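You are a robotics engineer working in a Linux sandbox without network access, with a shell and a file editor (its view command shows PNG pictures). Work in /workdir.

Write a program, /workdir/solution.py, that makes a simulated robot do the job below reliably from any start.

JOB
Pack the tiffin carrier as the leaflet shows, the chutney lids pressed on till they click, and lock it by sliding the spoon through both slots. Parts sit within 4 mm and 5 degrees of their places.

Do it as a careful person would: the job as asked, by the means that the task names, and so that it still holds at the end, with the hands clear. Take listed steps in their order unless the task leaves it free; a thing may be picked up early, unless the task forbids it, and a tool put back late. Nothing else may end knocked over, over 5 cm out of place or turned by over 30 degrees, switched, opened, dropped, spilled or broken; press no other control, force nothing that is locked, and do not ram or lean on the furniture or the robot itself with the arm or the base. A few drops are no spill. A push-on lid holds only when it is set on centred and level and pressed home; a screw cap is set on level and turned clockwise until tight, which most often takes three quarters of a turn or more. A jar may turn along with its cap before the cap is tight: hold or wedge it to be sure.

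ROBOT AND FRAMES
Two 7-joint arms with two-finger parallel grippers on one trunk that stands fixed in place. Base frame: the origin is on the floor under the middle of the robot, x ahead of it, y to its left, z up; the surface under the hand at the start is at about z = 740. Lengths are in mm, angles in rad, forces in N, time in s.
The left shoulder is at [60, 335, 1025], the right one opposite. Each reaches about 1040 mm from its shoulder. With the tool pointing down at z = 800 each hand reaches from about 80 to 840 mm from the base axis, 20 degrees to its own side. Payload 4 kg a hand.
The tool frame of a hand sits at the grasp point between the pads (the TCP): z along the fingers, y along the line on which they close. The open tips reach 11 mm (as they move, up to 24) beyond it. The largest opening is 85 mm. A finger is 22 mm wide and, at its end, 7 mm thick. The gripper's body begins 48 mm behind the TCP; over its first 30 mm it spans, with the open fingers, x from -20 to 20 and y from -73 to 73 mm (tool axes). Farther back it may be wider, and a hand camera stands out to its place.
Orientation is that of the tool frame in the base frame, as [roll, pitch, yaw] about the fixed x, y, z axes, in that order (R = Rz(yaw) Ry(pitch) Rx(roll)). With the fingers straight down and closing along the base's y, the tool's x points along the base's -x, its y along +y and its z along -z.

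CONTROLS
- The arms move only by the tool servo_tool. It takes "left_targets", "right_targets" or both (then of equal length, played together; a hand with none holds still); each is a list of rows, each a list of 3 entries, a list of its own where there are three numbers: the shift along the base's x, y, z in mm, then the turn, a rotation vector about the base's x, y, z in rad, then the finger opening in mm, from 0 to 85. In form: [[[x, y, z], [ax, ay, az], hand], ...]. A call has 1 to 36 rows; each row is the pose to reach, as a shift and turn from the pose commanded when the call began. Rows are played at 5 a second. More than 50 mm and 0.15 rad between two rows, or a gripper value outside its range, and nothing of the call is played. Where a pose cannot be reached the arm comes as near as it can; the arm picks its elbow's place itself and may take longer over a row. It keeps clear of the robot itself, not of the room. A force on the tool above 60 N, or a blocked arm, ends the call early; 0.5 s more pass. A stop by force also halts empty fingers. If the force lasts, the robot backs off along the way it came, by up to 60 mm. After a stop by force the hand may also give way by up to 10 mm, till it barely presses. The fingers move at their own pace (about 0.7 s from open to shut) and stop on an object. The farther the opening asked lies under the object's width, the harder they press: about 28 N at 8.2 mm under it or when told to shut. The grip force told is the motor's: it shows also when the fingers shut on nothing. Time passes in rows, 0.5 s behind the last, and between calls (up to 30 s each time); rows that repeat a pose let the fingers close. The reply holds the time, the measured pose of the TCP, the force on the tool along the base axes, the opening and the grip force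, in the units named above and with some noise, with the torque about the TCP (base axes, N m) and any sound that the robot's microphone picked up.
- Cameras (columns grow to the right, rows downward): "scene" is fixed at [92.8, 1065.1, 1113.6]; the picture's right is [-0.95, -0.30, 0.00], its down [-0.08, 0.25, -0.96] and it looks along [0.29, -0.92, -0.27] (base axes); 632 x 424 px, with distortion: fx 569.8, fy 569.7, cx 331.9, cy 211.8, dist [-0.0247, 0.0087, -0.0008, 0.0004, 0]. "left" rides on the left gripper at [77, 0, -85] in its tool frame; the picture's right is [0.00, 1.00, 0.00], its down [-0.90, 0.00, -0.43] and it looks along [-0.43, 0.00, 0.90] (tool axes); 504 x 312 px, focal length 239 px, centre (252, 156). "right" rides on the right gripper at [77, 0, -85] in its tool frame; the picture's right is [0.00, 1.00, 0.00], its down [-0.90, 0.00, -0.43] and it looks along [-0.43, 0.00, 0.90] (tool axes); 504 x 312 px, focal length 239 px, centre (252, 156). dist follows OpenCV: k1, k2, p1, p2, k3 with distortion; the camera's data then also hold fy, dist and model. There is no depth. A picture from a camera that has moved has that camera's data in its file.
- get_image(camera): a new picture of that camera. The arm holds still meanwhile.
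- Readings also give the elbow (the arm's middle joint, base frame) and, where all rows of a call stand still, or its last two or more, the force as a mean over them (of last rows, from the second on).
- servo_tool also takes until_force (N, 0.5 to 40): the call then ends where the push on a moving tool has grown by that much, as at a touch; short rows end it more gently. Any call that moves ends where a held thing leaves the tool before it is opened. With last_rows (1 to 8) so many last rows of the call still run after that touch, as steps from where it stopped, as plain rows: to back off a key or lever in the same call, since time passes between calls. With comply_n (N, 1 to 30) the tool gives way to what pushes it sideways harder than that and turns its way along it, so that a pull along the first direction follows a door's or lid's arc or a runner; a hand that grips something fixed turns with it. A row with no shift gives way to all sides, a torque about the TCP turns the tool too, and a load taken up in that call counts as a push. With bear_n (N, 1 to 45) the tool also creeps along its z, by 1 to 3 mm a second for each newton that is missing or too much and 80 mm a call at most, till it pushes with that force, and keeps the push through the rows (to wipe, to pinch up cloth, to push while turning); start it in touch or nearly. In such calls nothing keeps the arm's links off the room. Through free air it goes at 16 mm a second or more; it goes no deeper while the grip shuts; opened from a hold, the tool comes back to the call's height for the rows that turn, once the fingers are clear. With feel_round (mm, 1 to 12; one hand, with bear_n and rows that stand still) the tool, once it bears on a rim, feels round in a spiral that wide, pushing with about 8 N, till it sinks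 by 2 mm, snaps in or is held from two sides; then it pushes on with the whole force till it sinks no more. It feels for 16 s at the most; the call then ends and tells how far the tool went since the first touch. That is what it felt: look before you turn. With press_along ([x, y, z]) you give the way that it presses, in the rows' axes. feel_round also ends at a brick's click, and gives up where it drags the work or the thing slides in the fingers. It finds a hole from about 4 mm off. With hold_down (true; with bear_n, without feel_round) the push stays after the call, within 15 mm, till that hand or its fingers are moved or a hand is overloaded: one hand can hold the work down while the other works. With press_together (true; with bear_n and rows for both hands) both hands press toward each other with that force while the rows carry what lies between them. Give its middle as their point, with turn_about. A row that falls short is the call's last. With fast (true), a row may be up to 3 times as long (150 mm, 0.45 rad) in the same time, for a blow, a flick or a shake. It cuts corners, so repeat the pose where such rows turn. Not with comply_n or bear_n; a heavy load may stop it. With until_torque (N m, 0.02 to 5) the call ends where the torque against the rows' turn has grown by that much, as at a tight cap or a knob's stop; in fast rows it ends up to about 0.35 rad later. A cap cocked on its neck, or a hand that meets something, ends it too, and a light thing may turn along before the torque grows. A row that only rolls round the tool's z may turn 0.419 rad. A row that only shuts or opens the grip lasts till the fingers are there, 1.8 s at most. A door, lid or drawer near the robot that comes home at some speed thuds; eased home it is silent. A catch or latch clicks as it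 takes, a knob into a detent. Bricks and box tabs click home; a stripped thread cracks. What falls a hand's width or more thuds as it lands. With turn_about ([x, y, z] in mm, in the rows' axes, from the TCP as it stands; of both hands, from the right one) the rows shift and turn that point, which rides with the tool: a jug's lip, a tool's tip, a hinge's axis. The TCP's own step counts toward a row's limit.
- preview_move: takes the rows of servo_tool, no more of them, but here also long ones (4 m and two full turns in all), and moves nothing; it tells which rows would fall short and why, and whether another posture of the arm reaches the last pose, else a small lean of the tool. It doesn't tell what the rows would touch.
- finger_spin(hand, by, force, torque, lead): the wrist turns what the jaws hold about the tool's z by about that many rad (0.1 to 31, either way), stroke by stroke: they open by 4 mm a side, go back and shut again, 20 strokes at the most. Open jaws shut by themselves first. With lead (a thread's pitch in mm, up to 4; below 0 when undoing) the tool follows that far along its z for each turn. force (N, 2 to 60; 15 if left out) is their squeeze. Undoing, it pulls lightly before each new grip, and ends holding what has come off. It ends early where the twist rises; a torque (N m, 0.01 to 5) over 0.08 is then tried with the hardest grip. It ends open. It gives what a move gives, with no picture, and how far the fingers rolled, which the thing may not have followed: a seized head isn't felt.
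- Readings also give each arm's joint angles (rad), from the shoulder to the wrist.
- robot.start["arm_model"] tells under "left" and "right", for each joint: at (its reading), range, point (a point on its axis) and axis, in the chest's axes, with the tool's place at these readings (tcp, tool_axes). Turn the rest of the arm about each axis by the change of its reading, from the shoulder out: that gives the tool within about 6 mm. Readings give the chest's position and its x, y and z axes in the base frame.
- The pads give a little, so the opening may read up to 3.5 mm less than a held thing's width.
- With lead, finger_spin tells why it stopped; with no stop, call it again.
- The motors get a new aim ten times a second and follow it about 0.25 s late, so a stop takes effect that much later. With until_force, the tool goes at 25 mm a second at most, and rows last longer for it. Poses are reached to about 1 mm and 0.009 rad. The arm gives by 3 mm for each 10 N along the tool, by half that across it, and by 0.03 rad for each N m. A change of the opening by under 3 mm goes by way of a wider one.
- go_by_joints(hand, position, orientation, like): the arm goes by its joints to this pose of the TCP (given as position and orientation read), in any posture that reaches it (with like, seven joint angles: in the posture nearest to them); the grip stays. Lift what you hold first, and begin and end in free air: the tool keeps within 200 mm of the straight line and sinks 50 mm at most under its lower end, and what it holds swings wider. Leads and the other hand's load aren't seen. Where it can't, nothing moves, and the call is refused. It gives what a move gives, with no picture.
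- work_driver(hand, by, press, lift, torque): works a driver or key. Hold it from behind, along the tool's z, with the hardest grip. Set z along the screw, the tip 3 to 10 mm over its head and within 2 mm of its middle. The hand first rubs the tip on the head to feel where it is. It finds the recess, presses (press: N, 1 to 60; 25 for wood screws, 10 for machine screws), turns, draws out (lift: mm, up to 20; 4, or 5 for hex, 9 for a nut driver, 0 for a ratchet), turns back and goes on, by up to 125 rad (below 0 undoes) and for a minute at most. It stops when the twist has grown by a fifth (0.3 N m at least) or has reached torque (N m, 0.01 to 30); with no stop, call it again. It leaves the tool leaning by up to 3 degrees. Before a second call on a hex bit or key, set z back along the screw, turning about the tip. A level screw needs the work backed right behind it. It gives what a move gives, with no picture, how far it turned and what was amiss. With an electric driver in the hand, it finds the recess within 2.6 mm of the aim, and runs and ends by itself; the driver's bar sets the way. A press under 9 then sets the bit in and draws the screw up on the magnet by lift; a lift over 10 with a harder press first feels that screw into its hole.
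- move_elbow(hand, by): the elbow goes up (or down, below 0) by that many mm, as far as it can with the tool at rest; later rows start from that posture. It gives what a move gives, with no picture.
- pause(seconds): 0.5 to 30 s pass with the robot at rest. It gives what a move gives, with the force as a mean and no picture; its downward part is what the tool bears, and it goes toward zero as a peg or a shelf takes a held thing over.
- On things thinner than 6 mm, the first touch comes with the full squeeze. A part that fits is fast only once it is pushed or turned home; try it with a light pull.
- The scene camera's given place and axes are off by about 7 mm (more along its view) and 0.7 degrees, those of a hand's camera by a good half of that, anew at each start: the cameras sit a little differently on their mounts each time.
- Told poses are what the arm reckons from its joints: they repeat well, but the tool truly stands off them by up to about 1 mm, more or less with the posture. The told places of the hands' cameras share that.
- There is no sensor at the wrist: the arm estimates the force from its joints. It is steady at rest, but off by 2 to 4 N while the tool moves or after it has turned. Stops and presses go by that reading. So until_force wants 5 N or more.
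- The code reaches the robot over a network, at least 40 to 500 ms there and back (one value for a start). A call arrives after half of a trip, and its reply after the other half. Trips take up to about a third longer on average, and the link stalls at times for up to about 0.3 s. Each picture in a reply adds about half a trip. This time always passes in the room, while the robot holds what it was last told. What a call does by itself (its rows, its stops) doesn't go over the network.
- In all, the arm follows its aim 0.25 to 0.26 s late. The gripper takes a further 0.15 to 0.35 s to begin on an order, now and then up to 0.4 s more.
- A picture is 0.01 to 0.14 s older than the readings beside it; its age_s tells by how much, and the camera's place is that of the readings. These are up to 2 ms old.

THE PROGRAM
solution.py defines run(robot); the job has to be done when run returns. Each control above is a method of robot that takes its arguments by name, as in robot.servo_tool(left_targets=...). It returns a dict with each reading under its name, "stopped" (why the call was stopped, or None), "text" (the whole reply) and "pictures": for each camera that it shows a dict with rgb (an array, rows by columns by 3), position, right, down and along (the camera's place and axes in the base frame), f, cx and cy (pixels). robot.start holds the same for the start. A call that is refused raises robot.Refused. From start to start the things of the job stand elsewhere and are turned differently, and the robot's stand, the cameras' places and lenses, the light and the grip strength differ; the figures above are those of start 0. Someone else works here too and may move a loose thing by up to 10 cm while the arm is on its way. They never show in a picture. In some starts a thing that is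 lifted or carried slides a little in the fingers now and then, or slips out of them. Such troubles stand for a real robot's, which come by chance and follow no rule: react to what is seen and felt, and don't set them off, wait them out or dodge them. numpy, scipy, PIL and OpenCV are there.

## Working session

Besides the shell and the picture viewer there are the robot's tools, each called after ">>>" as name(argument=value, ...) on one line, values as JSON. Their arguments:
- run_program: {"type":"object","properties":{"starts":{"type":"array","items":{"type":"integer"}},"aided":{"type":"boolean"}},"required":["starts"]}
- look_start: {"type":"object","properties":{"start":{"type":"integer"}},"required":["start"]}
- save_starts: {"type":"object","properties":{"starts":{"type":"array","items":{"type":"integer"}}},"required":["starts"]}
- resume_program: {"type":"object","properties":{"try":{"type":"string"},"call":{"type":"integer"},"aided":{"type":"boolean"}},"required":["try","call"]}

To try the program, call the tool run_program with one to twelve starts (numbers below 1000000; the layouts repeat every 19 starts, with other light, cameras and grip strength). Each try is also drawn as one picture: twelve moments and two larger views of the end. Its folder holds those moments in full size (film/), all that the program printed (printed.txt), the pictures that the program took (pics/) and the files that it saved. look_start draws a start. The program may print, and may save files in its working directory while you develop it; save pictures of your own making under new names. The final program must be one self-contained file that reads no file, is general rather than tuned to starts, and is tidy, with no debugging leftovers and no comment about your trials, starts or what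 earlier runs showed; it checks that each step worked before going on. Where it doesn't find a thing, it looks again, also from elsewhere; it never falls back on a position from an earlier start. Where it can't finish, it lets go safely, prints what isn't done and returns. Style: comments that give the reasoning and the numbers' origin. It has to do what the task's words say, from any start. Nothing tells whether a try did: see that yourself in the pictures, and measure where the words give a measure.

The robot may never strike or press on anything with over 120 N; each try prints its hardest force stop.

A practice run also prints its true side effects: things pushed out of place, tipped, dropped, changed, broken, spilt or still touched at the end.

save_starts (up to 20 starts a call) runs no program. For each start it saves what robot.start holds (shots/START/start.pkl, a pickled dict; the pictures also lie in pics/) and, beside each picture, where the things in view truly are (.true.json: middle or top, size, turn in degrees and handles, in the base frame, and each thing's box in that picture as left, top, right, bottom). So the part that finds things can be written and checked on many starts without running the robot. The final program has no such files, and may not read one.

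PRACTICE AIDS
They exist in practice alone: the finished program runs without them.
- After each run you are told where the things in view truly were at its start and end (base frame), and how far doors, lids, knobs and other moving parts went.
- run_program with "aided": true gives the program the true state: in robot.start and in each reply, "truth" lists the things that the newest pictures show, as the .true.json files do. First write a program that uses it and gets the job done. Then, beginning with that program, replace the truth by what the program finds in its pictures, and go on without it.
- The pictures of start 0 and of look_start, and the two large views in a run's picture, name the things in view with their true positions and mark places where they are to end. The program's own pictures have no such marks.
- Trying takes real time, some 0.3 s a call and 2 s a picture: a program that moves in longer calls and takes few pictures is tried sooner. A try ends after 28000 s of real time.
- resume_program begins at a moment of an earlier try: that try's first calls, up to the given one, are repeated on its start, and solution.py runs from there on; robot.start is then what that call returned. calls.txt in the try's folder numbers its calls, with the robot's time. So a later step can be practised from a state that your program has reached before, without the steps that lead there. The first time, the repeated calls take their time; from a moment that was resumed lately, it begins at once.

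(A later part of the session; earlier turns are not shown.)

```bash
cd /workdir && ls && ls runs | tail -20 && wc -l src/*.py && cat dev/x4.py && cat dev/hooks.py && cat dev/lg.sh dev/build.sh
```

```text
dev
pics
runs
shots
solution.py
src
start0
tmp
011_start6
011_start8
011_start9
012_start38
012_start39
012_start40
012_start41
012_start42
012_start43
012_start44
012_start45
013_start3
013_start38
013_start39
013_start40
013_start42
013_start43
013_start44
013_start46
013_start47
   106 src/a_head.py
    55 src/b_shapes.py
   205 src/c_view.py
   220 src/d_arm.py
   104 src/e_calibrate.py
   130 src/f_steel.py
    49 src/g_colour.py
   203 src/h_parts.py
   199 src/i_bench.py
   131 src/j_plan.py
   260 src/k_hands.py
   121 src/k_threader.py
   287 src/l_job.py
  2070 total
def _crush(P):
    H,B=P.hands,P.bench
    for k,part in enumerate(B.pakodas+B.eggs):
      try:
        H.inspect(part);O=B.obstacles(part)
        puts={a:ways_to_put(a,part,part.grips[:150],[part.pose],O) for a in H.arms};plan=best_transfer(part,part.pose,puts,O);arm=plan.arm;w=plan.grip.width
        room=clearance(part.pose@plan.take,w+5,O);wide=w+5+np.clip(1.5*(room-2),0,12)
        v=H.hover(plan,part.pose,wide);part.pose=Pose(part.sight([v],part.pose,6,0)[0].p,part.pose.R);arm.feel_to(part.pose@plan.take);o=[]
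        def g(x): arm.grip=x;arm.servo([arm.pose]*2);o.append(f'{arm.opening}/{arm.squeeze:.0f}')
        if k%3==0:
            for d in (3.1,0,-3.1,-6.2,-9.3,-12.4,3.1,0,-3.1): g(w+d+1.5*(k>0))
        elif k%3==1:
            for d in [3]*8+[5]*4+[7]*4+[10]*4: arm.grip=wide;arm.servo([arm.pose]);g(w-d)
        else:
            for _ in range(8): arm.grip=wide;arm.servo([arm.pose]);arm.close_on(w,13);o.append(f'{arm.opening}/{arm.squeeze:.0f}')
        _log('CRUSH',part.name,k%3,arm.strength,round(w,1),_ypr(plan.take),*o);arm.set_grip(wide);arm.move(arm.pose+60*Z)
      except Exception as e: _log('CRUSH',e);H.get_clear()
def _rt(part):
    T=_S['truth'];top=[t for t in T if 'red-b' in t['name']][0];B=_S['P'].bench
    t=min([t for t in T if 'pak' in t['name']],key=lambda t:apart(part.pose.p,t['centre']));return np.array(t['centre'])-top['centre'],t['yaw'],t['tilt']
_nudge0=Hands.nudge
def _nudge(self,part,plan):
    if part.name!='pakoda': return _nudge0(self,part,plan)
    arm,bench=plan.arm,self.bench;stroke=plan.goal.p-part.pose.p;u=unit(stroke);w=plan.grip.width
    bench.note_stack([self.hover(plan,part.pose,w)],4);p0,y0,_=_rt(part);h=bench.over_dividers(part.pose@plan.take,w);o=[]
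    def m(tag): arm.look();p,y,t=_rt(part);o.append(f'{tag}:{(p-p0)@u:.1f},{(p-p0)@np.cross(Z,u):.1f} y{y-y0:.0f} t{t}')
    left=arm.feel_to(h);m('down')
    for d in (apart(stroke,0),apart(stroke,0)+2.5): arm.feel_to(h+u*d,near=.1);m(f'{(arm.pose.p-h.p)@u:.1f}z{arm.pose.p[2]-h.p[2]:.1f}')
    arm.move(arm.pose+HOVER*Z,50);m('up');_log('SHOVE',round(w),_ypr(plan.take),f'want {apart(stroke,0)-3.5:.1f}',*o)
Hands.nudge=_nudge
_steps0=Packer.steps
def _steps(self):
    self.hands.survey(0);S=_steps0(self);k=_layout(self.bench);_log('LAYOUT',k)
    if k in(0,3): return [('crush',_crush,self)]
    if k in(1,4,6,7): return S[:2]
    return S[:1]+S[2:]
Packer.steps=_steps
_clear0=Hands.get_clear
def _clear(self):
    if _S['t']>1250: raise RuntimeError('time')
    _clear0(self)
Hands.get_clear=_clear


# ---- development hooks (not part of the final program)
import pickle as _pk, sys as _sys, time as _time, traceback as _tb
np.set_printoptions(precision=1, suppress=True, linewidth=200)
_S=dict(n=0,truth=[],t=0,calls=0,t0=_time.time());_logf=open('log.txt','w')
def _log(*a):
    _logf.write(f"{_S['t']:.0f}s c{_S['calls']} "+' '.join(str(x) for x in a)+'\n');_logf.flush()
_print=print
def print(*a): _log('PRINT',*a);_print(*a)
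def _who(k=2,n=2): return '_'.join(_sys._getframe(j).f_code.co_name for j in range(k+n-1,k-1,-1)).replace('<','').replace('>','')
class _Robot:
    def __init__(s,r): s.r=r;s.start=r.start;s.Refused=r.Refused
    def __getattr__(s,n):
        def f(**k):
            rep=getattr(s.r,n)(**k);_S['calls']+=1;_S['t']=rep.get('time_s',_S['t']);_S['rep']=rep
            if n=='move_elbow': _log('ELBOW',np.array(rep[k['hand']+'_joint angles']))
            if n=='get_image': _S['truth']=rep.get('truth') or []
            if rep.get('stopped'): _log('STOP',rep['stopped'][:200])
            for key in rep:
                if 'sound' in key or 'hear' in key or 'micro' in key: _log('SOUND',key,rep[key])
            if 'bear_n' in k or _S['calls']==1: _log('TEXT',list(rep.keys()) if _S['calls']==1 else '',' | '.join(l for l in rep['text'].split('\n') if not any(w in l for w in ('joint ang','elbow','chest','orientation')))[:900])
            return rep
        return f
_look0=Arm.look
def _look(self):
    v=_look0(self);rep=_S['rep']
    name=f"v{_S['n']:03d}_{self.side[0]}_{_who()}";_S['n']+=1
    _pk.dump(dict(rep['pictures'][self.side],w=self.opening,mp=self.mount.p,mR=self.mount.R,side=self.side,truth=rep.get('truth'),q=self.joints,t=_S['t'],state=_state()),open(name+'.pkl','wb'))
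    v.name=name;_log('look',name,self.pose.p,_ypr(self.pose),'w',self.opening,'q3',self.joints[2].round(1))
    return v
Arm.look=_look
def _ypr(h): return (Rotation.from_matrix(h.R@FINGERS_DOWN.T).as_euler('ZYX')*[1,-1,1]/DEG).round().astype(int)
_NM={'frame':'frame','red tin':'red-b','yellow tin':'yellow-b','green tin':'green-b','tiffin lid':'tiffin lid','spoon':'spoon','pakoda':'pakoda','egg':'egg','red pot':'tomato','green pot':'mint','green pot lid':'green pot lid','red pot lid':'red pot lid'}
def _vs_truth(part,pose):
    T=[t for t in _S['truth'] if _NM.get(part.name,'?') in t['name']]
    if not T: return ''
    t=min(T,key=lambda t:apart(pose.p,t['centre']));c=pose@(Z*t['size'][2]/2*(part.name not in('spoon','egg')))
    return f"err {c-t['centre']} yaw {wrap(pose.yaw/DEG-t['yaw'],360/min(part.turns,1000)):.1f} ttilt {t['tilt']} dip {pose.dip/DEG:.1f}"
_sight0=Part.sight
def _sight(self,views,guess,*a,**k):
    pose,score=_sight0(self,views,guess,*a,**k)
    if len(views)<=2 and (_who(2,1) not in('take_stock','sighting') or score<.45):
        d=guess.inv@pose
        _log('  sight',self.name,f'{score:.2f}',pose.p,f'yaw {pose.yaw/DEG:.1f} tilt {pose.tilt/DEG:.1f} moved',pose.p-guess.p,turn_vector(d.R)/DEG,_vs_truth(self,pose))
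    return pose,score
Part.sight=_sight
_held0=Part.sight_held
def _held(self,view,guess):
    pose,score=_held0(self,view,guess)
    _log('  held',self.name,f'{score:.2f} moved',pose.p-guess.p,_vs_truth(self,pose))
    return pose,score
Part.sight_held=_held
def _rel(berths):
    B=_S['P'].bench;T=_S['truth'];top=[t for t in T if _NM[B.top.name] in t['name']]
    if not top: return
    F=facing(Pose.flat(top[0]['centre'],top[0]['yaw']*DEG),B.top.pose.yaw);out=[]
    for b in berths:
        Q=[t for t in T if _NM[b.parts[0].name] in t['name'] and apart((F@b.places[0]).p,t['centre'])<20]
        if Q:
            m,q=min((((F@q).inv@Pose.flat(Q[0]['centre'],Q[0]['yaw']*DEG),q) for q in b.places),key=lambda m:abs(m[0].yaw))
            e=(B.top.pose@q).inv@b.part.pose if b.part else Pose()
            out.append(f"({m.p[0]:.1f},{m.p[1]:.1f} {m.yaw/DEG:.0f}d t{Q[0]['tilt']}|{e.p[0]:.1f},{e.p[1]:.1f} {e.yaw/DEG:.0f})")
    _log('REL',B.top.name,top[0]['centre'],top[0]['yaw'],top[0]['tilt'],*out)
def _wrapm(cls,name,after):
    f0=getattr(cls,name)
    def f(self,*a,**k):
        r=f0(self,*a,**k);after(self,r,*a);return r
    setattr(cls,name,f)
_wrapm(Arm,'feel_to',lambda s,r,*a:_log('  feel_to left',round(r,1),s.pose.p-a[0].p,'z',s.pose.p[2].round(1),'F',s.reply[s.side+'_wrist_force']))
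_wrapm(Arm,'set_grip',lambda s,r,*a:a[0]<85 and (s.squeeze>1 or _who(3,1)!='close_on') and _log('  grip',round(float(a[0]),1),'->',s.opening,s.reply[s.side+'_gripper_force'],'F',s.reply[s.side+'_wrist_force']))
_wrapm(Bench,'note_stack',lambda s,r,*a:_log('  frame',_vs_truth(s.frame,s.frame.pose)))
_wrapm(Packer,'take_stock',lambda s,r,*a:_rel(*a))
_wrapm(Part,'colouring',lambda s,r,*a:r<.7 and _log('  colouring',s.name,round(r,2)))
_wrapm(Hands,'nudge',lambda s,r,*a:_log('NUDGED',a[0].name,a[1].goal.p-a[0].pose.p,round(wrap(a[1].goal.yaw-a[0].pose.yaw)/DEG,1),_ypr(a[1].take),round(a[1].cost,1)))
_wrapm(Hands,'inspect',lambda s,r,*a:_log('INSPECTED',a[0].name,_vs_truth(a[0],a[0].pose)))
def _watched(s,r,*a):
    p=s.arm.pose@s.arm.held;T={t['name']:(t['centre'],t['yaw'],t['tilt']) for t in _S['truth'] if 'spoon' in t['name'] or 'frame' in t['name']}
    _log('WATCH moved',round(r,1),'aim',s.aim.p,'tip',(s.frame.inv@p)@(SPOON_TIP*X),'dip',round(p.dip/DEG,2),'held',s.arm.held.inv.p,round(s.arm.held.inv.dip/DEG,2),*T.values())
_wrapm(Threader,'watch',_watched)
_plan0=plan_move
def plan_move(*a):
    t=_time.time();p,d=_plan0(*a);_log('PLAN',a[1].name,p.arm.side,'direct' if d else 'RELAY',round(p.cost,1),_ypr(p.take),'goal',p.goal.p,f'{_time.time()-t:.1f}s real {_time.time()-_S["t0"]:.0f}');return p,d
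def _parts(B): return [B.frame,*B.tins.values(),B.cover,B.spoon,*B.pakodas,*B.eggs,*B.pots.values(),*B.caps.values()]
def _state():
    P=_S['P'];B=P.bench;A=_parts(B);pr=lambda p:(p.p,p.R) if p else None
    return dict(strength=[a.strength for a in P.hands.arms],poses=[pr(p.pose) for p in A],packed=[A.index(p) for p in B.packed],top=A.index(B.top),trays={k:pr(v) for k,v in B.trays.items()},fixed=B.fixed.astype(np.float32),
        arms=[(pr(a.mount),a.bias.copy(),a.grip,A.index(a.load) if a.load else None,pr(a.held)) for a in P.hands.arms],arm=P.hands.arms.index(P.hands.arm),calls=_S['calls'])
def _restore(P,d):
    B=P.bench;A=_parts(B);po=lambda q:Pose(*q) if q else None
    for p,q in zip(A,d['poses']): p.pose=po(q)
    for a,q in zip(P.hands.arms,d['strength']): a.strength=q
    B.packed=[A[k] for k in d['packed']];B.loose=[p for p in A if p not in B.packed];B.top=A[d['top']];B.trays={k:po(v) for k,v in d['trays'].items()};B.fixed=d['fixed'].astype(float)
    for a,(m,b,g,l,h) in zip(P.hands.arms,d['arms']): a.mount,a.bias,a.grip,a.load,a.held=po(m),b,g,(None if l is None else A[l]),po(h)
    P.hands.arm=P.hands.arms[d['arm']]
_init0=Packer.__init__
def _init(self,robot): _S['P']=self;_init0(self,robot)
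Packer.__init__=_init
_run0=run
def run(robot):
    try: _main(_Robot(robot))
    except Exception: _log(_tb.format_exc());_print(_tb.format_exc()[-300:])
    _print('sim',_S['t'],'real',round(_time.time()-_S['t0']),'pics',_S['n'])
_main=_run0
#!/bin/bash
# lg.sh run pattern before after
grep -v "frame err" runs/$1/log.txt | sed 's/tilt 0.[01] //; s/__look//; s/| \(left\|right\)_moment.*//' | grep -B$3 -A${4:-0} -E "$2" | cut -c1-190
#!/bin/bash
# usage: build.sh [extra dev files]
cd /workdir; cat src/[a-y]_*.py dev/hooks.py "$@" > solution.py; python -m pyflakes solution.py 2>/dev/null; python -c "compile(open('solution.py').read(),'s','exec')"
```

```bash
cd /workdir && grep -h CRUSH runs/013_start38/log.txt runs/013_start3/log.txt | cut -c1-400
```

```text
170s c74 CRUSH pakoda 0 32.2 28.6 [180 -22   0] 31.2/0 28.8/0 26.8/7 26.0/19 23.2/19 21.6/24 31.6/0 28.8/0 25.6/0
257s c129 CRUSH pakoda 1 32.2 28.5 [0 0 0] 28.0/8 27.6/10 27.6/10 27.6/10 27.6/10 27.6/11 27.6/9 27.6/10 27.2/18 27.2/17 26.8/16 26.8/18 25.6/22 26.0/22 25.6/20 25.6/20 23.6/31 23.6/23 23.6/24 23.6/22
341s c180 CRUSH pakoda 2 29.7 28.5 [0 0 0] 27.6/9 27.6/10 27.6/12 27.6/9 27.6/12 27.6/10 27.6/11 27.6/10
354s c189 CRUSH 'NoneType' object has no attribute 'width'
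452s c247 CRUSH pakoda 1 32.2 28.5 [175   0   0] 28.0/13 28.0/14 28.0/14 28.0/10 28.0/11 28.0/13 28.0/11 28.0/11 27.2/19 26.4/15 26.4/16 26.8/15 25.6/23 25.6/22 25.6/23 25.2/19 22.8/19 22.8/24 22.8/23 22.8/22
529s c300 CRUSH pakoda 2 32.2 28.6 [ 0 22  0] 26.8/7 25.6/18 26.4/6 24.8/10 24.4/13 24.8/10 24.4/12 24.8/10
589s c333 CRUSH egg 0 29.7 54.0 [-90   0   0] 58.4/0 55.2/0 54.4/9 54.0/21 53.6/37 53.6/37 59.2/0 55.2/0 54.0/10
676s c393 CRUSH egg 1 29.7 54.0 [-90   0   0] 54.0/14 54.0/14 54.0/14 54.0/14 54.0/14 54.0/14 54.0/13 54.0/14 54.0/26 54.0/23 54.0/22 54.0/22 53.6/38 53.6/38 53.6/38 53.6/39 53.6/33 53.6/32 53.6/32 53.6/39
168s c75 CRUSH pakoda 0 32.2 28.6 [-5 15  0] 32.0/0 29.2/0 26.9/2 25.4/12 25.0/23 23.0/34 32.0/0 28.9/0 26.1/0
259s c130 CRUSH pakoda 1 32.2 28.5 [180   0   0] 27.7/8 27.7/10 27.7/10 28.1/8 27.7/9 27.7/10 27.7/9 27.7/9 27.3/16 27.3/17 27.3/18 27.3/18 26.9/21 26.9/22 26.5/23 26.9/22 24.2/31 24.2/23 24.6/24 24.6/24
310s c169 CRUSH pakoda 2 32.2 28.5 [5 0 0] 27.7/9 27.7/11 27.7/11 27.7/11 27.7/11 27.7/11 27.7/11 27.7/12
347s c193 CRUSH pakoda 0 32.2 28.5 [0 0 0] 33.1/0 30.4/0 28.1/7 26.1/9 25.7/20 23.8/24 33.5/0 30.4/0 26.5/0
435s c249 CRUSH pakoda 1 32.2 28.5 [0 0 0] 28.1/6 28.1/10 28.1/9 28.1/10 28.1/9 28.1/10 28.1/8 28.1/8 27.7/19 27.7/18 27.7/19 27.7/18 26.5/19 26.1/20 26.1/21 26.1/18 23.0/22 23.0/24 23.0/24 23.0/22
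448s c258 CRUSH 'NoneType' object has no attribute 'width'
500s c289 CRUSH egg 0 29.2 54.0 [-90   0   0] 58.5/0 55.4/0 54.2/7 53.8/21 53.4/38 53.4/37 58.9/0 55.8/0 53.8/10
592s c350 CRUSH egg 1 32.2 53.7 [-100   -8    0] 53.8/15 53.8/17 53.8/14 53.8/17 53.8/14 53.8/14 53.8/14 53.8/14 53.4/26 53.8/22 53.4/23 53.4/23 53.0/37 53.0/38 53.0/38 53.0/31 52.6/38 52.6/32 53.0/32 52.6/39
```

```bash
cd /workdir && cat src/a_head.py src/d_arm.py
```

```text
"""Pack the tiffin carrier as its leaflet shows and lock it with the spoon.

Lengths are in mm, angles in rad, forces in N.
"""
import copy
import functools
import itertools
from collections import Counter, namedtuple

import cv2
import numpy as np
from scipy.ndimage import maximum_filter1d
from scipy.optimize import least_squares
from scipy.spatial.transform import Rotation, Slerp

X, Y, Z = np.eye(3)
DEG = np.pi / 180
TABLE = 740.0


class Trouble(Exception):
    """A step did not go as planned; the caller looks again and retries."""


class Slipped(Trouble):
    """The held part has left the fingers."""


# ---------------------------------------------------------------- poses

def turn(vector):
    return Rotation.from_rotvec(vector).as_matrix()


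def turn_vector(matrix):
    return Rotation.from_matrix(matrix).as_rotvec()


def unit(v):
    return v / (np.linalg.norm(v, axis=-1, keepdims=True) + 1e-12)


def heading(v):
    return np.arctan2(v[1], v[0])


def level(angle):
    """The level unit vector with this heading."""
    return np.array([np.cos(angle), np.sin(angle), 0.0])


def shifts_round(way):
    return [way * X, -way * X, way * Y, -way * Y]


def wrap(angle, period=2 * np.pi):
    return (angle + period / 2) % period - period / 2


def apart(a, b):
    """Distance as seen from above."""
    return np.linalg.norm((np.asarray(a) - b)[..., :2], axis=-1)


class Pose:
    """A rigid transform. `a @ b` composes poses, `a @ points` maps points."""

    def __init__(self, p=(0, 0, 0), R=np.eye(3)):
        self.p, self.R = np.array(p, float), np.array(R, float)

    @staticmethod
    def flat(p, yaw=0.0, dip=0.0):
        return Pose(p, turn(Z * yaw) @ turn(Y * dip))

    def __matmul__(self, other):
        if isinstance(other, Pose):
            return Pose(self @ other.p, self.R @ other.R)
        return np.asarray(other, float) @ self.R.T + self.p

    def __add__(self, shift):
        return Pose(self.p + shift, self.R)

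    def at_height(self, z):
        return Pose([*self.p[:2], z], self.R)

    def nudged(self, step):
        """Shifted by step[:3] and turned by step[3:], both in its own axes."""
        return self @ Pose(step[:3], turn(step[3:]))

    @property
    def inv(self):
        return Pose(-self.p @ self.R, self.R.T)

    @property
    def yaw(self):
        return heading(self.R[:, 0])

    @property
    def dip(self):
        return -np.arcsin(self.R[2, 0])

    @property
    def tilt(self):
        return np.arccos(min(1.0, abs(self.R[2, 2])))


# ---------------------------------------------------------------- arms

FAST = 220.0  # mm/s through free air
GRIP_STEP = 3.1  # a smaller change of the opening would go by way of a wider one
FINGERS_DOWN = np.diag([-1.0, 1.0, -1.0])
UPPER_ARM, FOREARM, WRIST_TO_TCP = 421.0, 314.0, 309.5  # from the arm model
RIGHT_SHOULDER = np.array([60.0, -335.0, 1025.0])
MAST = np.array([-66.0, 0.0, 0.0])  # the pole between the arms, 60 thick


def hand_pose(p, yaw, pitch=0.0, roll=0.0):
    """Fingers down, the camera looking along `yaw`. Pitch swings the tips that way,
    roll swings them along the line on which they close."""
    return Pose(p, turn(Z * yaw) @ turn(-Y * pitch) @ turn(X * roll) @ FINGERS_DOWN)


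def aimed(eye, point, yaw):
    """The hand pose that puts the camera at `eye`, looking at a point."""
    along = unit(point - eye)
    swing = turn(unit(np.cross(-Z, along)) * np.arccos(-along[2]))
    hand = Pose(R=swing) @ hand_pose((0, 0, 0), yaw, -CAMERA_TILT)
    return hand + (eye - hand @ MOUNT.p)


def lean_and_yaw(pose):
    """Split a tool orientation into a yaw and a lean (a level turn vector) after it."""
    fingers = pose.R[:, 2]
    lean = unit(np.cross(-Z, fingers)) * np.arccos(np.clip(-fingers[2], -1, 1))
    return lean, heading(-(turn(-lean) @ pose.R)[:, 0])


def pace(path, speed, turn_speed=0.65):
    """A path as rows 0.2 s apart, easing in and out. A row may span 50 mm and 0.15 rad."""
    places, turns = np.array([pose.p for pose in path]), Rotation.from_matrix([pose.R for pose in path])
    steps = np.maximum(np.linalg.norm(np.diff(places, axis=0), axis=1) / speed,
                       (turns[1:] * turns[:-1].inv()).magnitude() / turn_speed)
    times = np.r_[0, (steps + 1e-6).cumsum()]
    shares = []
    while sum(shares) < times[-1] * 5:  # each call of 36 rows begins and ends at rest
        count = int(np.clip(np.ceil(times[-1] * 5 - sum(shares)) + 2, 3, 36))
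        shares += [min(1, (min(row, count - 1 - row) + 0.5) / 2) for row in range(count)]
    at = np.minimum(np.cumsum(shares) / sum(shares), 1) * times[-1]
    return [Pose([np.interp(t, times, column) for column in places.T], R)
            for t, R in zip(at, Slerp(times, turns)(at).as_matrix())]


class Arm:
    def __init__(self, robot, side):
        self.robot, self.side = robot, side
        self.sign = 1 if side == "left" else -1
        self.shoulder = RIGHT_SHOULDER * [1, -self.sign, 1]
        self.mount = MOUNT
        self.home = hand_pose([380, 520 * self.sign, 1130], np.pi + 0.5 * self.sign)
        self.grip = 85.0
        self.strength = None
        self.bias = np.zeros(6)
        self.load = self.held = None  # the part in the fingers, and its pose in tool axes
        self.sounds = ""
        self.take_in(robot.start)

    def take_in(self, reply):
        self.reply = reply
        self.sounds += str(reply.get("heard") or "")
        self.read()

    def read(self):
        reply = self.reply
        orientation = Rotation.from_euler("xyz", reply[self.side + "_orientation"]).as_matrix()
        self.pose = Pose(reply[self.side + "_position"] + self.bias[:3], turn(self.bias[3:]) @ orientation)
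        self.opening = reply[self.side + "_grip_width"]
        self.squeeze = reply[self.side + "_gripper_force"]
        self.joints = np.array(reply[self.side + "_joint angles"])

    def is_at(self, pose):
        miss = pose.inv @ self.pose
        return np.linalg.norm(miss.p) < 5 and np.linalg.norm(turn_vector(miss.R)) < 0.04

    def is_holding(self):
        return self.squeeze > 2 and self.opening > 2

    def unload(self):
        """Note that the load is left where the hand has it now, and return it."""
        part = self.load
        part.pose = self.pose @ self.held
        self.load = self.held = None
        return part

    def wrist(self, pose):
        return pose.p - WRIST_TO_TCP * pose.R[:, 2] - self.shoulder

    def posture(self, pose):
        """Joint angles for a pose, with the elbow straight above the shoulder-wrist line."""
        wrist = self.wrist(pose)
        span, bearing = np.linalg.norm(wrist), heading(wrist)
        elbow = np.arccos(np.clip((span ** 2 - UPPER_ARM ** 2 - FOREARM ** 2) / (2 * UPPER_ARM * FOREARM), -1, 1))
        shoulder = np.arccos(wrist[2] / span) - heading(UPPER_ARM * X + FOREARM * level(elbow))
        forearm = turn(Z * bearing) @ turn(Y * (shoulder + elbow))
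        local = forearm.T @ pose.R
        twist, bend = heading(local[:, 2]), np.arccos(np.clip(local[2, 2], -1, 1))
        if abs(twist) > np.pi / 2:
            twist, bend = wrap(twist + np.pi), -bend
        roll = heading((turn(-Y * bend) @ turn(-Z * twist) @ local)[:, 0])
        return np.array([-self.sign * bearing, shoulder, 0, elbow, -self.sign * twist, bend,
                         self.sign * wrap(roll + np.pi)])

    def reaches(self, pose, margin=1.0):
        """Whether the joints stay well inside their ranges (2.53, 2.04 and 3.05 rad)."""
        q = self.posture(pose)
        return (0.3 * margin < q[3] < 2.53 - 0.07 * margin and abs(q[5]) < 2.04 - 0.12 * margin
                and abs(q[6] + q[4] * np.cos(q[5])) < 3.05 - 0.3 * margin
                and apart(self.wrist(pose) + self.shoulder, MAST) > 105)

    def winding(self, pose):
        """The yaw, counted so that it never passes the wrist's dead angle, where the camera
        looks away from the shoulder."""
        bearing = heading(self.wrist(pose))
        return bearing + (lean_and_yaw(pose)[1] - bearing) % (2 * np.pi)

    def between(self, start, goal, level_load=False):
        """Closely spaced poses on a straight way. With a level load the lean turns with the hand."""
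        first, last = lean_and_yaw(start)[0], lean_and_yaw(goal)[0]
        yaw, swing = self.winding(start), self.winding(goal) - self.winding(start)
        count = 2 + int(max(np.linalg.norm(goal.p - start.p) / 15, (np.linalg.norm(last - first) + abs(swing)) / 0.1))
        poses = []
        for s in np.linspace(0, 1, count):
            lean = (turn(Z * level_load * swing * s) @ first * (1 - s)
                    + turn(Z * level_load * swing * (s - 1)) @ last * s)
            poses.append(Pose(start.p + s * (goal.p - start.p), turn(lean)) @ hand_pose((0, 0, 0), yaw + s * swing))
        return poses

    def servo(self, poses, **options):
        """Play poses as rows. Returns why the call was stopped, or None."""
        rows = [[(pose.p - self.pose.p).tolist(), turn_vector(pose.R @ self.pose.R.T).tolist(), float(self.grip)]
                for pose in poses]
        self.take_in(self.robot.servo_tool(**{self.side + "_targets": rows}, **options))
        if self.load and (not self.is_holding() or "left the tool" in (self.reply["stopped"] or "")):
            raise Slipped(f"the {self.unload().name} slipped out of the fingers")
        return self.reply["stopped"]

    def follow(self, path, speed):
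        """Go through free air; anything that keeps the hand from its goal is Trouble."""
        poses = pace(path, speed)
        for first in range(0, len(poses), 36):
            leg = poses[first:first + 36]
            stopped = self.servo(leg)
            # Rows count from the commanded pose, which after a touch is not the measured one.
            if not stopped and not self.is_at(leg[-1]):
                self.settle()
                stopped = self.servo(pace([self.pose, leg[-1]], 60)[:36])
            if stopped or not self.is_at(leg[-1]):
                raise Trouble(f"the {self.side} hand did not get there: {stopped or 'it fell short'}")

    def move(self, goal, speed=100.0):
        self.follow(self.between(self.pose, goal), speed)

    def feel_to(self, goal, force=7.0, near=2.0):
        """Go gently till the hand gets there or meets something. Returns the way that is left.

        The force is off by up to 4 N on the move, so a stop counts only when it comes twice
        at one place, or `near` the goal.
        """
        stop = np.inf
        while True:
            poses = pace([self.pose, goal], 24.0)
            stopped = self.servo(poses[:36], until_force=force)
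            left = np.linalg.norm(goal.p - self.pose.p)
            if left < near or left > stop - 1.5 or not stopped and len(poses) <= 36:
                return left
            stop = left

        self.grip = np.clip(opening, 0, 85)
        self.servo([self.pose])

    def test_strength(self):
        self.set_grip(0)
        self.settle()
        self.strength = self.squeeze
        self.set_grip(85)

    def close_on(self, width, force):
        """Close on a thing with about this force; the full strength comes 8.2 mm under its width.

        The last steps are as short as the gripper takes them, so that the pads don't strike it.
        """
        goal = width - 8.2 * force / self.strength
        for opening in (goal + 2 * GRIP_STEP, goal + GRIP_STEP):
            if 0 < opening < self.grip - 3:
                self.set_grip(opening)
        self.set_grip(goal)
        if self.squeeze < force / 3:
            self.set_grip(goal - GRIP_STEP)

    def unwind(self, pose):
        """Go by the joints to the plain elbow-up posture that `posture` assumes."""
        self.take_in(self.robot.go_by_joints(
            hand=self.side, position=pose.p.tolist(), like=self.posture(pose).tolist(),
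            orientation=Rotation.from_matrix(pose.R).as_euler("xyz").tolist()))

    def raise_elbow(self):
        """Over many moves the elbow wanders to the side, where `reaches` no longer holds."""
        if abs(self.joints[2]) > 0.5:
            self.take_in(self.robot.move_elbow(hand=self.side, by=200))

    def settle(self):
        self.take_in(self.robot.pause(seconds=0.5))

    def look(self):
        """A picture at rest: the hand still drifts by about 1 mm as a move ends.

        The camera's told place is steadier than the TCP reading and differs from it by
        about 1 mm, so the readings are brought to agree with it.
        """
        self.settle()
        view = View(self.robot.get_image(camera=self.side)["pictures"][self.side], self.opening, self.mount)
        self.bias += 0.3 * np.r_[view.tool.p - self.pose.p, turn_vector(view.tool.R @ self.pose.R.T)]
        self.read()
        return view
```

```bash
cd /workdir && cat src/k_hands.py src/j_plan.py
```

```text
# ---------------------------------------------------------------- looking, taking, putting

class Hands:
    """The two arms at the bench. One works at a time while the other waits to the side."""

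    def __init__(self, robot, bench):
        self.bench = bench
        self.left, self.right = self.arms = Arm(robot, "left"), Arm(robot, "right")
        self.arm = self.left

    def survey(self, shift):
        """Find everything on the table, from viewpoints that are moved by `shift`."""
        views = []
        if self.bench.trays:
            for arm in sorted(self.arms, key=lambda arm: arm is not self.arm):
                self.use(arm)
                self.travel(Pose([400, 200 * arm.sign, 1080], arm.home.R))
                arm.set_grip(85)
                views += self.overview(arm, shift)
        self.bench.note_all(views or self.get_ready(shift))

    def get_ready(self, shift):
        """Calibrate both cameras on the leaflet and find what stands fixed. Returns the overview."""
        for arm in self.arms:
            arm.follow([arm.pose, arm.pose.at_height(arm.home.p[2])], 150)
            arm.test_strength()
        for arm in self.arms:
            arm.unwind(arm.home)
        sheet, leaning, downward = None, [], []
        for arm, place, bearing in ((self.right, (500, -10, 1080), 32), (self.left, (480, 220, 1080), -15)):
            self.arm = arm
            lean = Pose(place + 2 * shift * Y, turn(np.cross(-Z, level(bearing * DEG)) * 42 * DEG))
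            views = []
            for yaw in (45, 135, 225, 315):
                arm.move(lean @ hand_pose((0, 0, 0), (bearing + yaw) * DEG), FAST)
                views.append(arm.look())
            overview = self.overview(arm, shift)
            arm.unwind(arm.home)
            arm.mount, sheet = calibrate(views + overview, sheet or find_leaflet(views))
            leaning, downward = leaning + views, downward + overview
        self.bench.note_leaflet(leaning + downward, sheet)
        self.bench.note_trays(downward)
        return downward

    def overview(self, arm, shift):
        """Three pictures from 440 mm up that cover this arm's half of the table."""
        views = []
        stations = ((130, 1), (440, 1), (280, 0)) if arm is self.left else ((-40, 1), (-320, 1), (-170, 0))
        for y, straight_down in stations:
            hand = hand_pose((0, 0, 0), np.pi, -CAMERA_TILT * straight_down)
            arm.move(hand + ([475 + shift, y + shift, 1180] - hand @ MOUNT.p), FAST)
            views.append(arm.look())
        return views

    def use(self, arm):
        if arm is not self.arm:
            self.park()
            self.arm = arm

    def park(self):
        self.travel(self.arm.home)
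        if abs(self.arm.joints[2]) > 0.6:  # the elbow has wandered to the side
            self.arm.unwind(self.arm.home)

    def lift_needed(self, arm, hand, heights, opening):
        """How much higher the hand must be to clear all things by 20 mm, and to keep the
        wrist 265 mm from the shoulder, which is as close as the elbow lets it come."""
        points = hand_points(opening)
        if arm.load:
            points = np.concatenate([points, arm.held @ arm.load.surface])
        points = hand @ points
        wrist = arm.wrist(hand)
        folded = np.sqrt(265 ** 2 - apart(wrist, 0) ** 2) - wrist[2] if apart(wrist, 0) < 265 else 0
        return max(0, folded, (heights(points) + 20 - points[:, 2]).max())

    def travel(self, goal, descend=True):
        """Rise, cross over as low as is safe, and come straight down to the goal."""
        arm = self.arm
        heights = self.bench.heights(arm.load, berth=140)
        way = arm.between(arm.pose, goal, level_load=bool(arm.load) and arm.load.turns != 1)
        zs = np.array([pose.p[2] + self.lift_needed(arm, pose, heights, arm.opening) for pose in way])
        zs = maximum_filter1d(zs, 3, mode="nearest")
        zs = np.minimum(np.maximum.accumulate(zs), np.maximum.accumulate(zs[::-1])[::-1])
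        way = [Pose([*pose.p[:2], z], pose.R) for pose, z in zip(way, zs)]
        if zs[0] > arm.pose.p[2] + 3:
            arm.move(way[0])
        arm.follow([arm.pose] + way, FAST)
        arm.raise_elbow()
        if descend and zs[-1] > goal.p[2] + 1:
            arm.move(goal)

    def viewpoint(self, arms, point, eyes, obstacles=None):
        """The handiest arm and hand pose to look at a point from one of these (cost, place) pairs."""
        heights = self.bench.heights(more=obstacles)
        choices = []
        for arm, (cost, eye), yaw in itertools.product(arms, eyes, angles(180, 15)[1:]):
            hand = aimed(eye, point, yaw)
            above = Pose([*hand.p[:2], max(hand.p[2], 1030)], hand.R)
            if arm.reaches(hand, 1.5) and arm.reaches(above, 1.5) and not self.lift_needed(arm, hand, heights, 85.0):
                choices.append((cost + abs(arm.winding(hand) - arm.winding(arm.pose)) + 4 * (arm is not self.arm)
                                + abs(apart(arm.wrist(hand), 0) - 450) / 100 + 6 * hand.tilt, arm, hand))
        if not choices:
            raise Trouble("neither hand can look there")
        return min(choices, key=lambda choice: choice[0])[1:]

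    def look_at(self, point, eyes):
        arm, hand = self.viewpoint(self.arms, point, eyes)
        self.use(arm)
        self.travel(hand + 30 * Z, descend=False)
        arm.grip = 85.0
        arm.move(hand)
        arm.set_grip(85)
        return arm.look()

    def look_down(self, point, height):
        """A picture from above a point, as nearly straight above as an arm gets."""
        shifts = [0 * Z] + [50 * level(angle) for angle in angles(180, 60)[1:]]
        return self.look_at(point, [(apart(shift, 0) / 25 + lift / 30, point + shift + (height + lift) * Z)
                                    for shift in shifts for lift in (0, 70, 150)])

    def inspect(self, part):
        """Look closely at a loose part."""
        view = self.look_down(part.pose.p + part.top * Z, 200 + part.radius)
        pose, score = part.sight([view], Pose.flat(part.pose.p, part.pose.yaw), 10, np.pi if part.tint else 0.15)
        if part.turns == 2:
            pose, score = part.sight_leaning(view, pose, score)
        if score < part.least_score:
            raise Trouble(f"the {part.name} is not where it was")
        part.pose = self.inspect_egg(part, view, pose) if part in self.bench.eggs else pose

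    def inspect_egg(self, egg, above, pose):
        """A second look, from the side, tells which end is pointed and how far it dips."""
        def sighting(flip, dip):
            found, score = egg.sight([above], Pose.flat(pose.p, pose.yaw + flip, dip), 4, 0.1)
            guess = search_edges(beside, egg.model, found, 6, 2)[0]
            return found, score + egg.refine(beside, guess, [3, 3, 3, 0.001, 0.001, 0.001])[1]

        eyes = [(abs(skew) * 10 + way / 30, pose.p + way * (level(pose.yaw + side + skew) + Z))
                for side in angles(90, 180) for skew in angles(40, 20) for way in (130, 200)]
        beside = [self.look_at(pose.p, eyes).tinted(egg.tint)]
        return max((sighting(flip, dip) for flip in (0, np.pi) for dip in EGG_DIPS), key=score_of)[0]

    def hover(self, plan, pose, opening):
        """Bring the hand above its grip on a part at this pose, and look from there."""
        self.use(plan.arm)
        self.travel(pose @ plan.take + HOVER * Z, descend=False)
        self.arm.set_grip(opening)
        self.arm.move(pose @ plan.take + HOVER * Z, 80)
        return self.arm.look()

    def take(self, part, plan):
        """Grip a part and lift it clear."""
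        arm, width = plan.arm, plan.grip.width
        room = clearance(part.pose @ plan.take, width + 5, self.bench.obstacles(part))
        part.failed_grips = part.failed_grips + [plan.grip]  # until the part is up
        view = self.hover(plan, part.pose, width + 5 + np.clip(1.5 * (room - 2), 0, 12))
        pose, score = part.sight([view], part.pose, 6, 0.0)
        if score < part.least_score:
            raise Trouble(f"the {part.name} is not where it was")
        part.pose = Pose(pose.p, turn(Z * wrap(pose.yaw - part.pose.yaw) / 2) @ part.pose.R)
        if arm.feel_to(part.pose @ plan.take) > 3:
            raise Trouble(f"the fingers met something above the {part.name}")
        arm.close_on(width, part.squeeze)
        if not arm.is_holding() or abs(arm.opening - width) > 5:
            raise Trouble(f"the fingers did not close on the {part.name}")
        # The pads centre the part between them; in the other two directions the hand's miss remains.
        miss = (arm.pose.inv @ part.pose.p - plan.take.inv.p) * [1, 0, 1]
        arm.load, arm.held = part, plan.take.inv + miss
        arm.move(arm.pose + HOVER * Z, 60)
        part.failed_grips.pop()

    def check_load(self):
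        """See how the part sits in the fingers now; it may have slid. Returns the view past it."""
        arm, part = self.arm, self.arm.load
        view = arm.look()
        pose, score = part.sight_held(view, view.tool @ arm.held)
        if score < 0.12:
            raise Trouble(f"the {part.name} has shifted in the fingers")
        arm.held = view.tool.inv @ pose
        return view.past(pose @ part.surface)

    def look_past_load(self, hand):
        """See the stack from near this hand pose, from where the load hides little of it.
        The two arms' reckonings differ by up to 4 mm, so the one that carries has to look."""
        arm, top = self.arm, self.bench.top
        view = self.check_load()
        rim = top.pose @ ring(UPRIGHT_OUT, top.top * (top is not self.bench.frame))[:, 0]

        def shown(shift):
            view.camera = (hand + shift) @ arm.mount
            return arm.reaches(hand + shift) + view.sees(rim).mean() - apart(view.camera.p, top.pose.p) / 400

        self.travel(hand + max((x * X + y * Y for x in range(-180, 181, 20) for y in range(-180, 181, 20)), key=shown))
        self.bench.note_stack([self.check_load()])

    def lower(self, hand_there, near, shifts):
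        """Lower the load to within `near` of its seat. If it catches on an edge, lift it, see how
        it sits in the fingers now, and try it a little to the side."""
        arm = self.arm
        for tries, shift in enumerate([0 * Z, *shifts]):
            if tries:
                arm.move(arm.pose + 6 * Z, 30)
                self.check_load()
                arm.move((hand_there() + shift).at_height(arm.pose.p[2]), 30)
            left = arm.feel_to(hand_there() + shift, near=near)
            if left < near:
                return
        raise Trouble(f"the {arm.load.name} caught {left:.0f} mm above its seat")

    def let_go(self, wider):
        arm = self.arm
        if arm.load:
            arm.unload()
        arm.set_grip(arm.opening + wider)
        arm.move(arm.pose + HOVER * Z, 50)

    def set_down(self, pose):
        arm = self.arm
        self.travel(pose @ arm.held.inv + HOVER * Z)
        arm.feel_to(pose @ arm.held.inv, near=6)
        self.let_go(10)

    def nudge(self, part, plan):
        """Slide a part in the uppermost tin to where the plan has it: pinched lightly or, if it
        is a pakoda, pushed."""
        arm, bench = plan.arm, self.bench
        pinched = part not in bench.pakodas
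        opening = plan.grip.width + 7 * pinched
        place = bench.top.pose.inv @ plan.goal.at_height(part.pose.p[2])
        bench.note_stack([self.hover(plan, part.pose, opening)], 4)
        if arm.feel_to(bench.over_dividers(part.pose @ plan.take, plan.grip.width)) < 3.5:
            if pinched:
                arm.close_on(plan.grip.width, part.squeeze)
            arm.feel_to(bench.over_dividers(bench.top.pose @ place @ plan.take, plan.grip.width))
            arm.set_grip(opening)
        arm.move(arm.pose + HOVER * Z, 50)

    def get_clear(self):
        """After trouble: set a held part back where it came from, and draw the hand up."""
        arm = self.arm
        arm.settle()
        if arm.load and arm.is_holding():
            self.set_down(arm.load.pose)
            return
        arm.load = arm.held = None
        if arm.is_holding():
            arm.set_grip(arm.opening + 7)
        arm.servo(pace([arm.pose, arm.pose.at_height(min(arm.pose.p[2] + HOVER, arm.home.p[2]))], 50))

    def retire(self):
        """Leave off with the hands empty and clear. A part that can't be taken back is lowered
        till it stands on something."""
        try:
            self.get_clear()
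        except Trouble:
            self.arm.feel_to(self.arm.pose.at_height(TABLE))
            self.let_go(10)
        self.park()


# ---------------------------------------------------------------- planning

HOVER = 50.0  # the last look is taken this far above a grip or a place

# `take` is the hand's pose in the part's axes, `goal` the part's pose where it is let go.
Plan = namedtuple("Plan", "cost arm grip take goal")


def crowding(arm, hand, width, obstacles, lift):
    """The cost of a hand pose: 0 with room to spare, infinite if blocked or out of reach."""
    if not (arm.reaches(hand) and arm.reaches(hand + lift * Z)):
        return np.inf
    room = clearance(hand, width + 5, obstacles)
    stretched = not arm.reaches(hand.at_height(TABLE + UPRIGHT_TOP + HOVER))  # it could not pass over the frame here
    return 24 / room - 2 + 10 * stretched if room > 0.8 else np.inf


def nearby(points, p):
    return points[apart(points, p) < 120 + 0.9 * (points[:, 2] - TABLE)]


def ways_to_take(arm, part, pose, grip, obstacles):
    """(cost, hand pose in the part's axes) for each way to apply a grip."""
    floor = TABLE if pose.p[2] + part.bottom < TRAY - 2 else TRAY
    if lowest(pose @ grip.hand, grip.width) < floor:
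        return [(np.inf, grip.hand)]
    changes = [failed.hand.inv @ grip.hand for failed in part.failed_grips]
    distrust = sum(12 * np.exp(-np.linalg.norm(turn_vector(change.R)) / 0.3 - abs(change.p[2]) / 3)
                   for change in changes)
    takes = [spin @ grip.hand for spin in part.spins]
    return [(distrust + crowding(arm, pose @ take, grip.width, obstacles, HOVER + 20), take) for take in takes]


def ways_to_put(arm, part, grips, places, obstacles, finger_floor=0.0):
    """For each grip that serves: its cost, the grip, and its (cost, part pose) choices.

    The fingers stay above `finger_floor`; the part drops what is then left of the way.
    """
    obstacles, found = nearby(obstacles, places[0].p), []
    lift = max(obstacles[apart(obstacles, places[0].p) < 120, 2].max(initial=0) + 30 - places[0].p[2], HOVER + 20)
    for grip in grips:
        if found and grip.cost > min(entry[0] for entry in found) + 12:
            break
        drop = max(0, finger_floor - lowest(places[0] @ grip.hand, grip.width))
        goals = [place @ spin + drop * Z for place in places for spin in part.spins]
        goals = [(crowding(arm, goal @ grip.hand, grip.width, obstacles, lift), goal) for goal in goals]
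        goals = [(grip.cost + cost + drop ** 2 / 8, goal) for cost, goal in goals if cost < np.inf]
        if goals:
            found.append((min(cost for cost, _ in goals), grip, goals))
    return sorted(found, key=lambda entry: entry[0])


def plan_transfer(arm, part, pose, puts, obstacles):
    """The cheapest way for one arm to take the part at `pose` to one of `puts`."""
    obstacles = nearby(obstacles, pose.p)
    best = Plan(np.inf, arm, None, None, None)
    for least, grip, goals in puts:
        if least >= best.cost:
            break
        takes = [(cost, take, arm.winding(pose @ take))
                 for cost, take in ways_to_take(arm, part, pose, grip, obstacles) if least + cost < best.cost]
        for put_cost, goal in goals if takes else ():
            winding = arm.winding(goal @ grip.hand)
            for take_cost, take, first_winding in takes:
                cost = take_cost + put_cost + 0.3 * abs(winding - first_winding)
                if cost < best.cost:
                    best = Plan(cost, arm, grip, take, goal @ grip.hand @ take.inv)
    return best


def best_transfer(part, pose, puts, obstacles):
    return min((plan_transfer(arm, part, pose, puts[arm], obstacles) for arm in puts), key=lambda plan: plan.cost)


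def plan_shove(arms, part, place, obstacles):
    """The easiest way to push a pakoda toward its place, if need be at an angle."""
    way = (place.p - part.pose.p) * [1, 1, 0]
    obstacles, plans = nearby(obstacles, place.p), []
    for arm, veer, grip in itertools.product(arms, angles(49, 7), part.nudges):
        ahead = level(heading(way) + veer)
        start = Pose.flat(part.pose.p, heading(ahead) - np.pi / 2) @ grip.hand
        stroke = ahead * (way @ ahead + SHOVE_PLAY)
        cost = sum(crowding(arm, hand, grip.width - 4, obstacles, UPRIGHT_TOP) for hand in (start, start + stroke))
        plans.append(Plan(cost / 2 + grip.cost + (veer / (10 * DEG)) ** 2, arm, grip,
                          part.pose.inv @ start, part.pose + stroke))
    return min(plans, key=lambda plan: plan.cost)


def free_spots(bench, part, count=4):
    """Roomy places on the white tray, which lies between the arms."""
    spots = bench.trays[WHITE_TRAY] @ [(x, y, 4) for x in range(-90, 91, 10) for y in range(-100, 101, 10)]
    obstacles = bench.obstacles(part)
    room = np.array([apart(obstacles, spot).min() for spot in spots])
    for _ in range(count):
        spot = spots[room.argmax()]
        if room.max() > part.radius + 8:
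            yield np.array([*spot[:2], TRAY - part.bottom])
        room[apart(spots, spot) < 45] = 0


def easy_grips(arm, part, obstacles, count=20):
    obstacles = nearby(obstacles, part.pose.p)
    costs = [grip.cost + min(cost for cost, _ in ways_to_take(arm, part, part.pose, grip, obstacles))
             for grip in part.grips]
    return [part.grips[k] for k in sorted(np.argsort(costs)[:count]) if costs[k] < np.inf]


def plan_move(bench, part, puts):
    """The next transfer of a part: straight to its place if one arm can do that with ease,
    else to a free spot from where it can be gripped anew."""
    obstacles = bench.obstacles(part)
    best = best_transfer(part, part.pose, puts, obstacles)
    direct, detour = True, 6.0
    easiest = min((put[0][0] for put in puts.values() if put), default=np.inf)
    if best.cost > easiest + detour and part.tint:
        total = best.cost
        grips = {arm: easy_grips(arm, part, obstacles) for arm in puts}
        yaws = [0] if part.turns == ROUND else angles(180, 45)[1:]
        for spot, yaw in itertools.product(free_spots(bench, part), yaws):
            pose = Pose.flat(spot, yaw)
            aside = {arm: ways_to_put(arm, part, grips[arm], [pose], obstacles) for arm in puts}
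            plan = best_transfer(part, part.pose, aside, obstacles)
            if plan.cost + detour + easiest < total - 0.5:
                cost = plan.cost + detour + best_transfer(part, pose, puts, obstacles).cost
                if cost < total:
                    best, total, direct = plan, cost, False
    if best.cost == np.inf:
        raise Trouble(f"no way to grip and place the {part.name}")
    return best, direct
```

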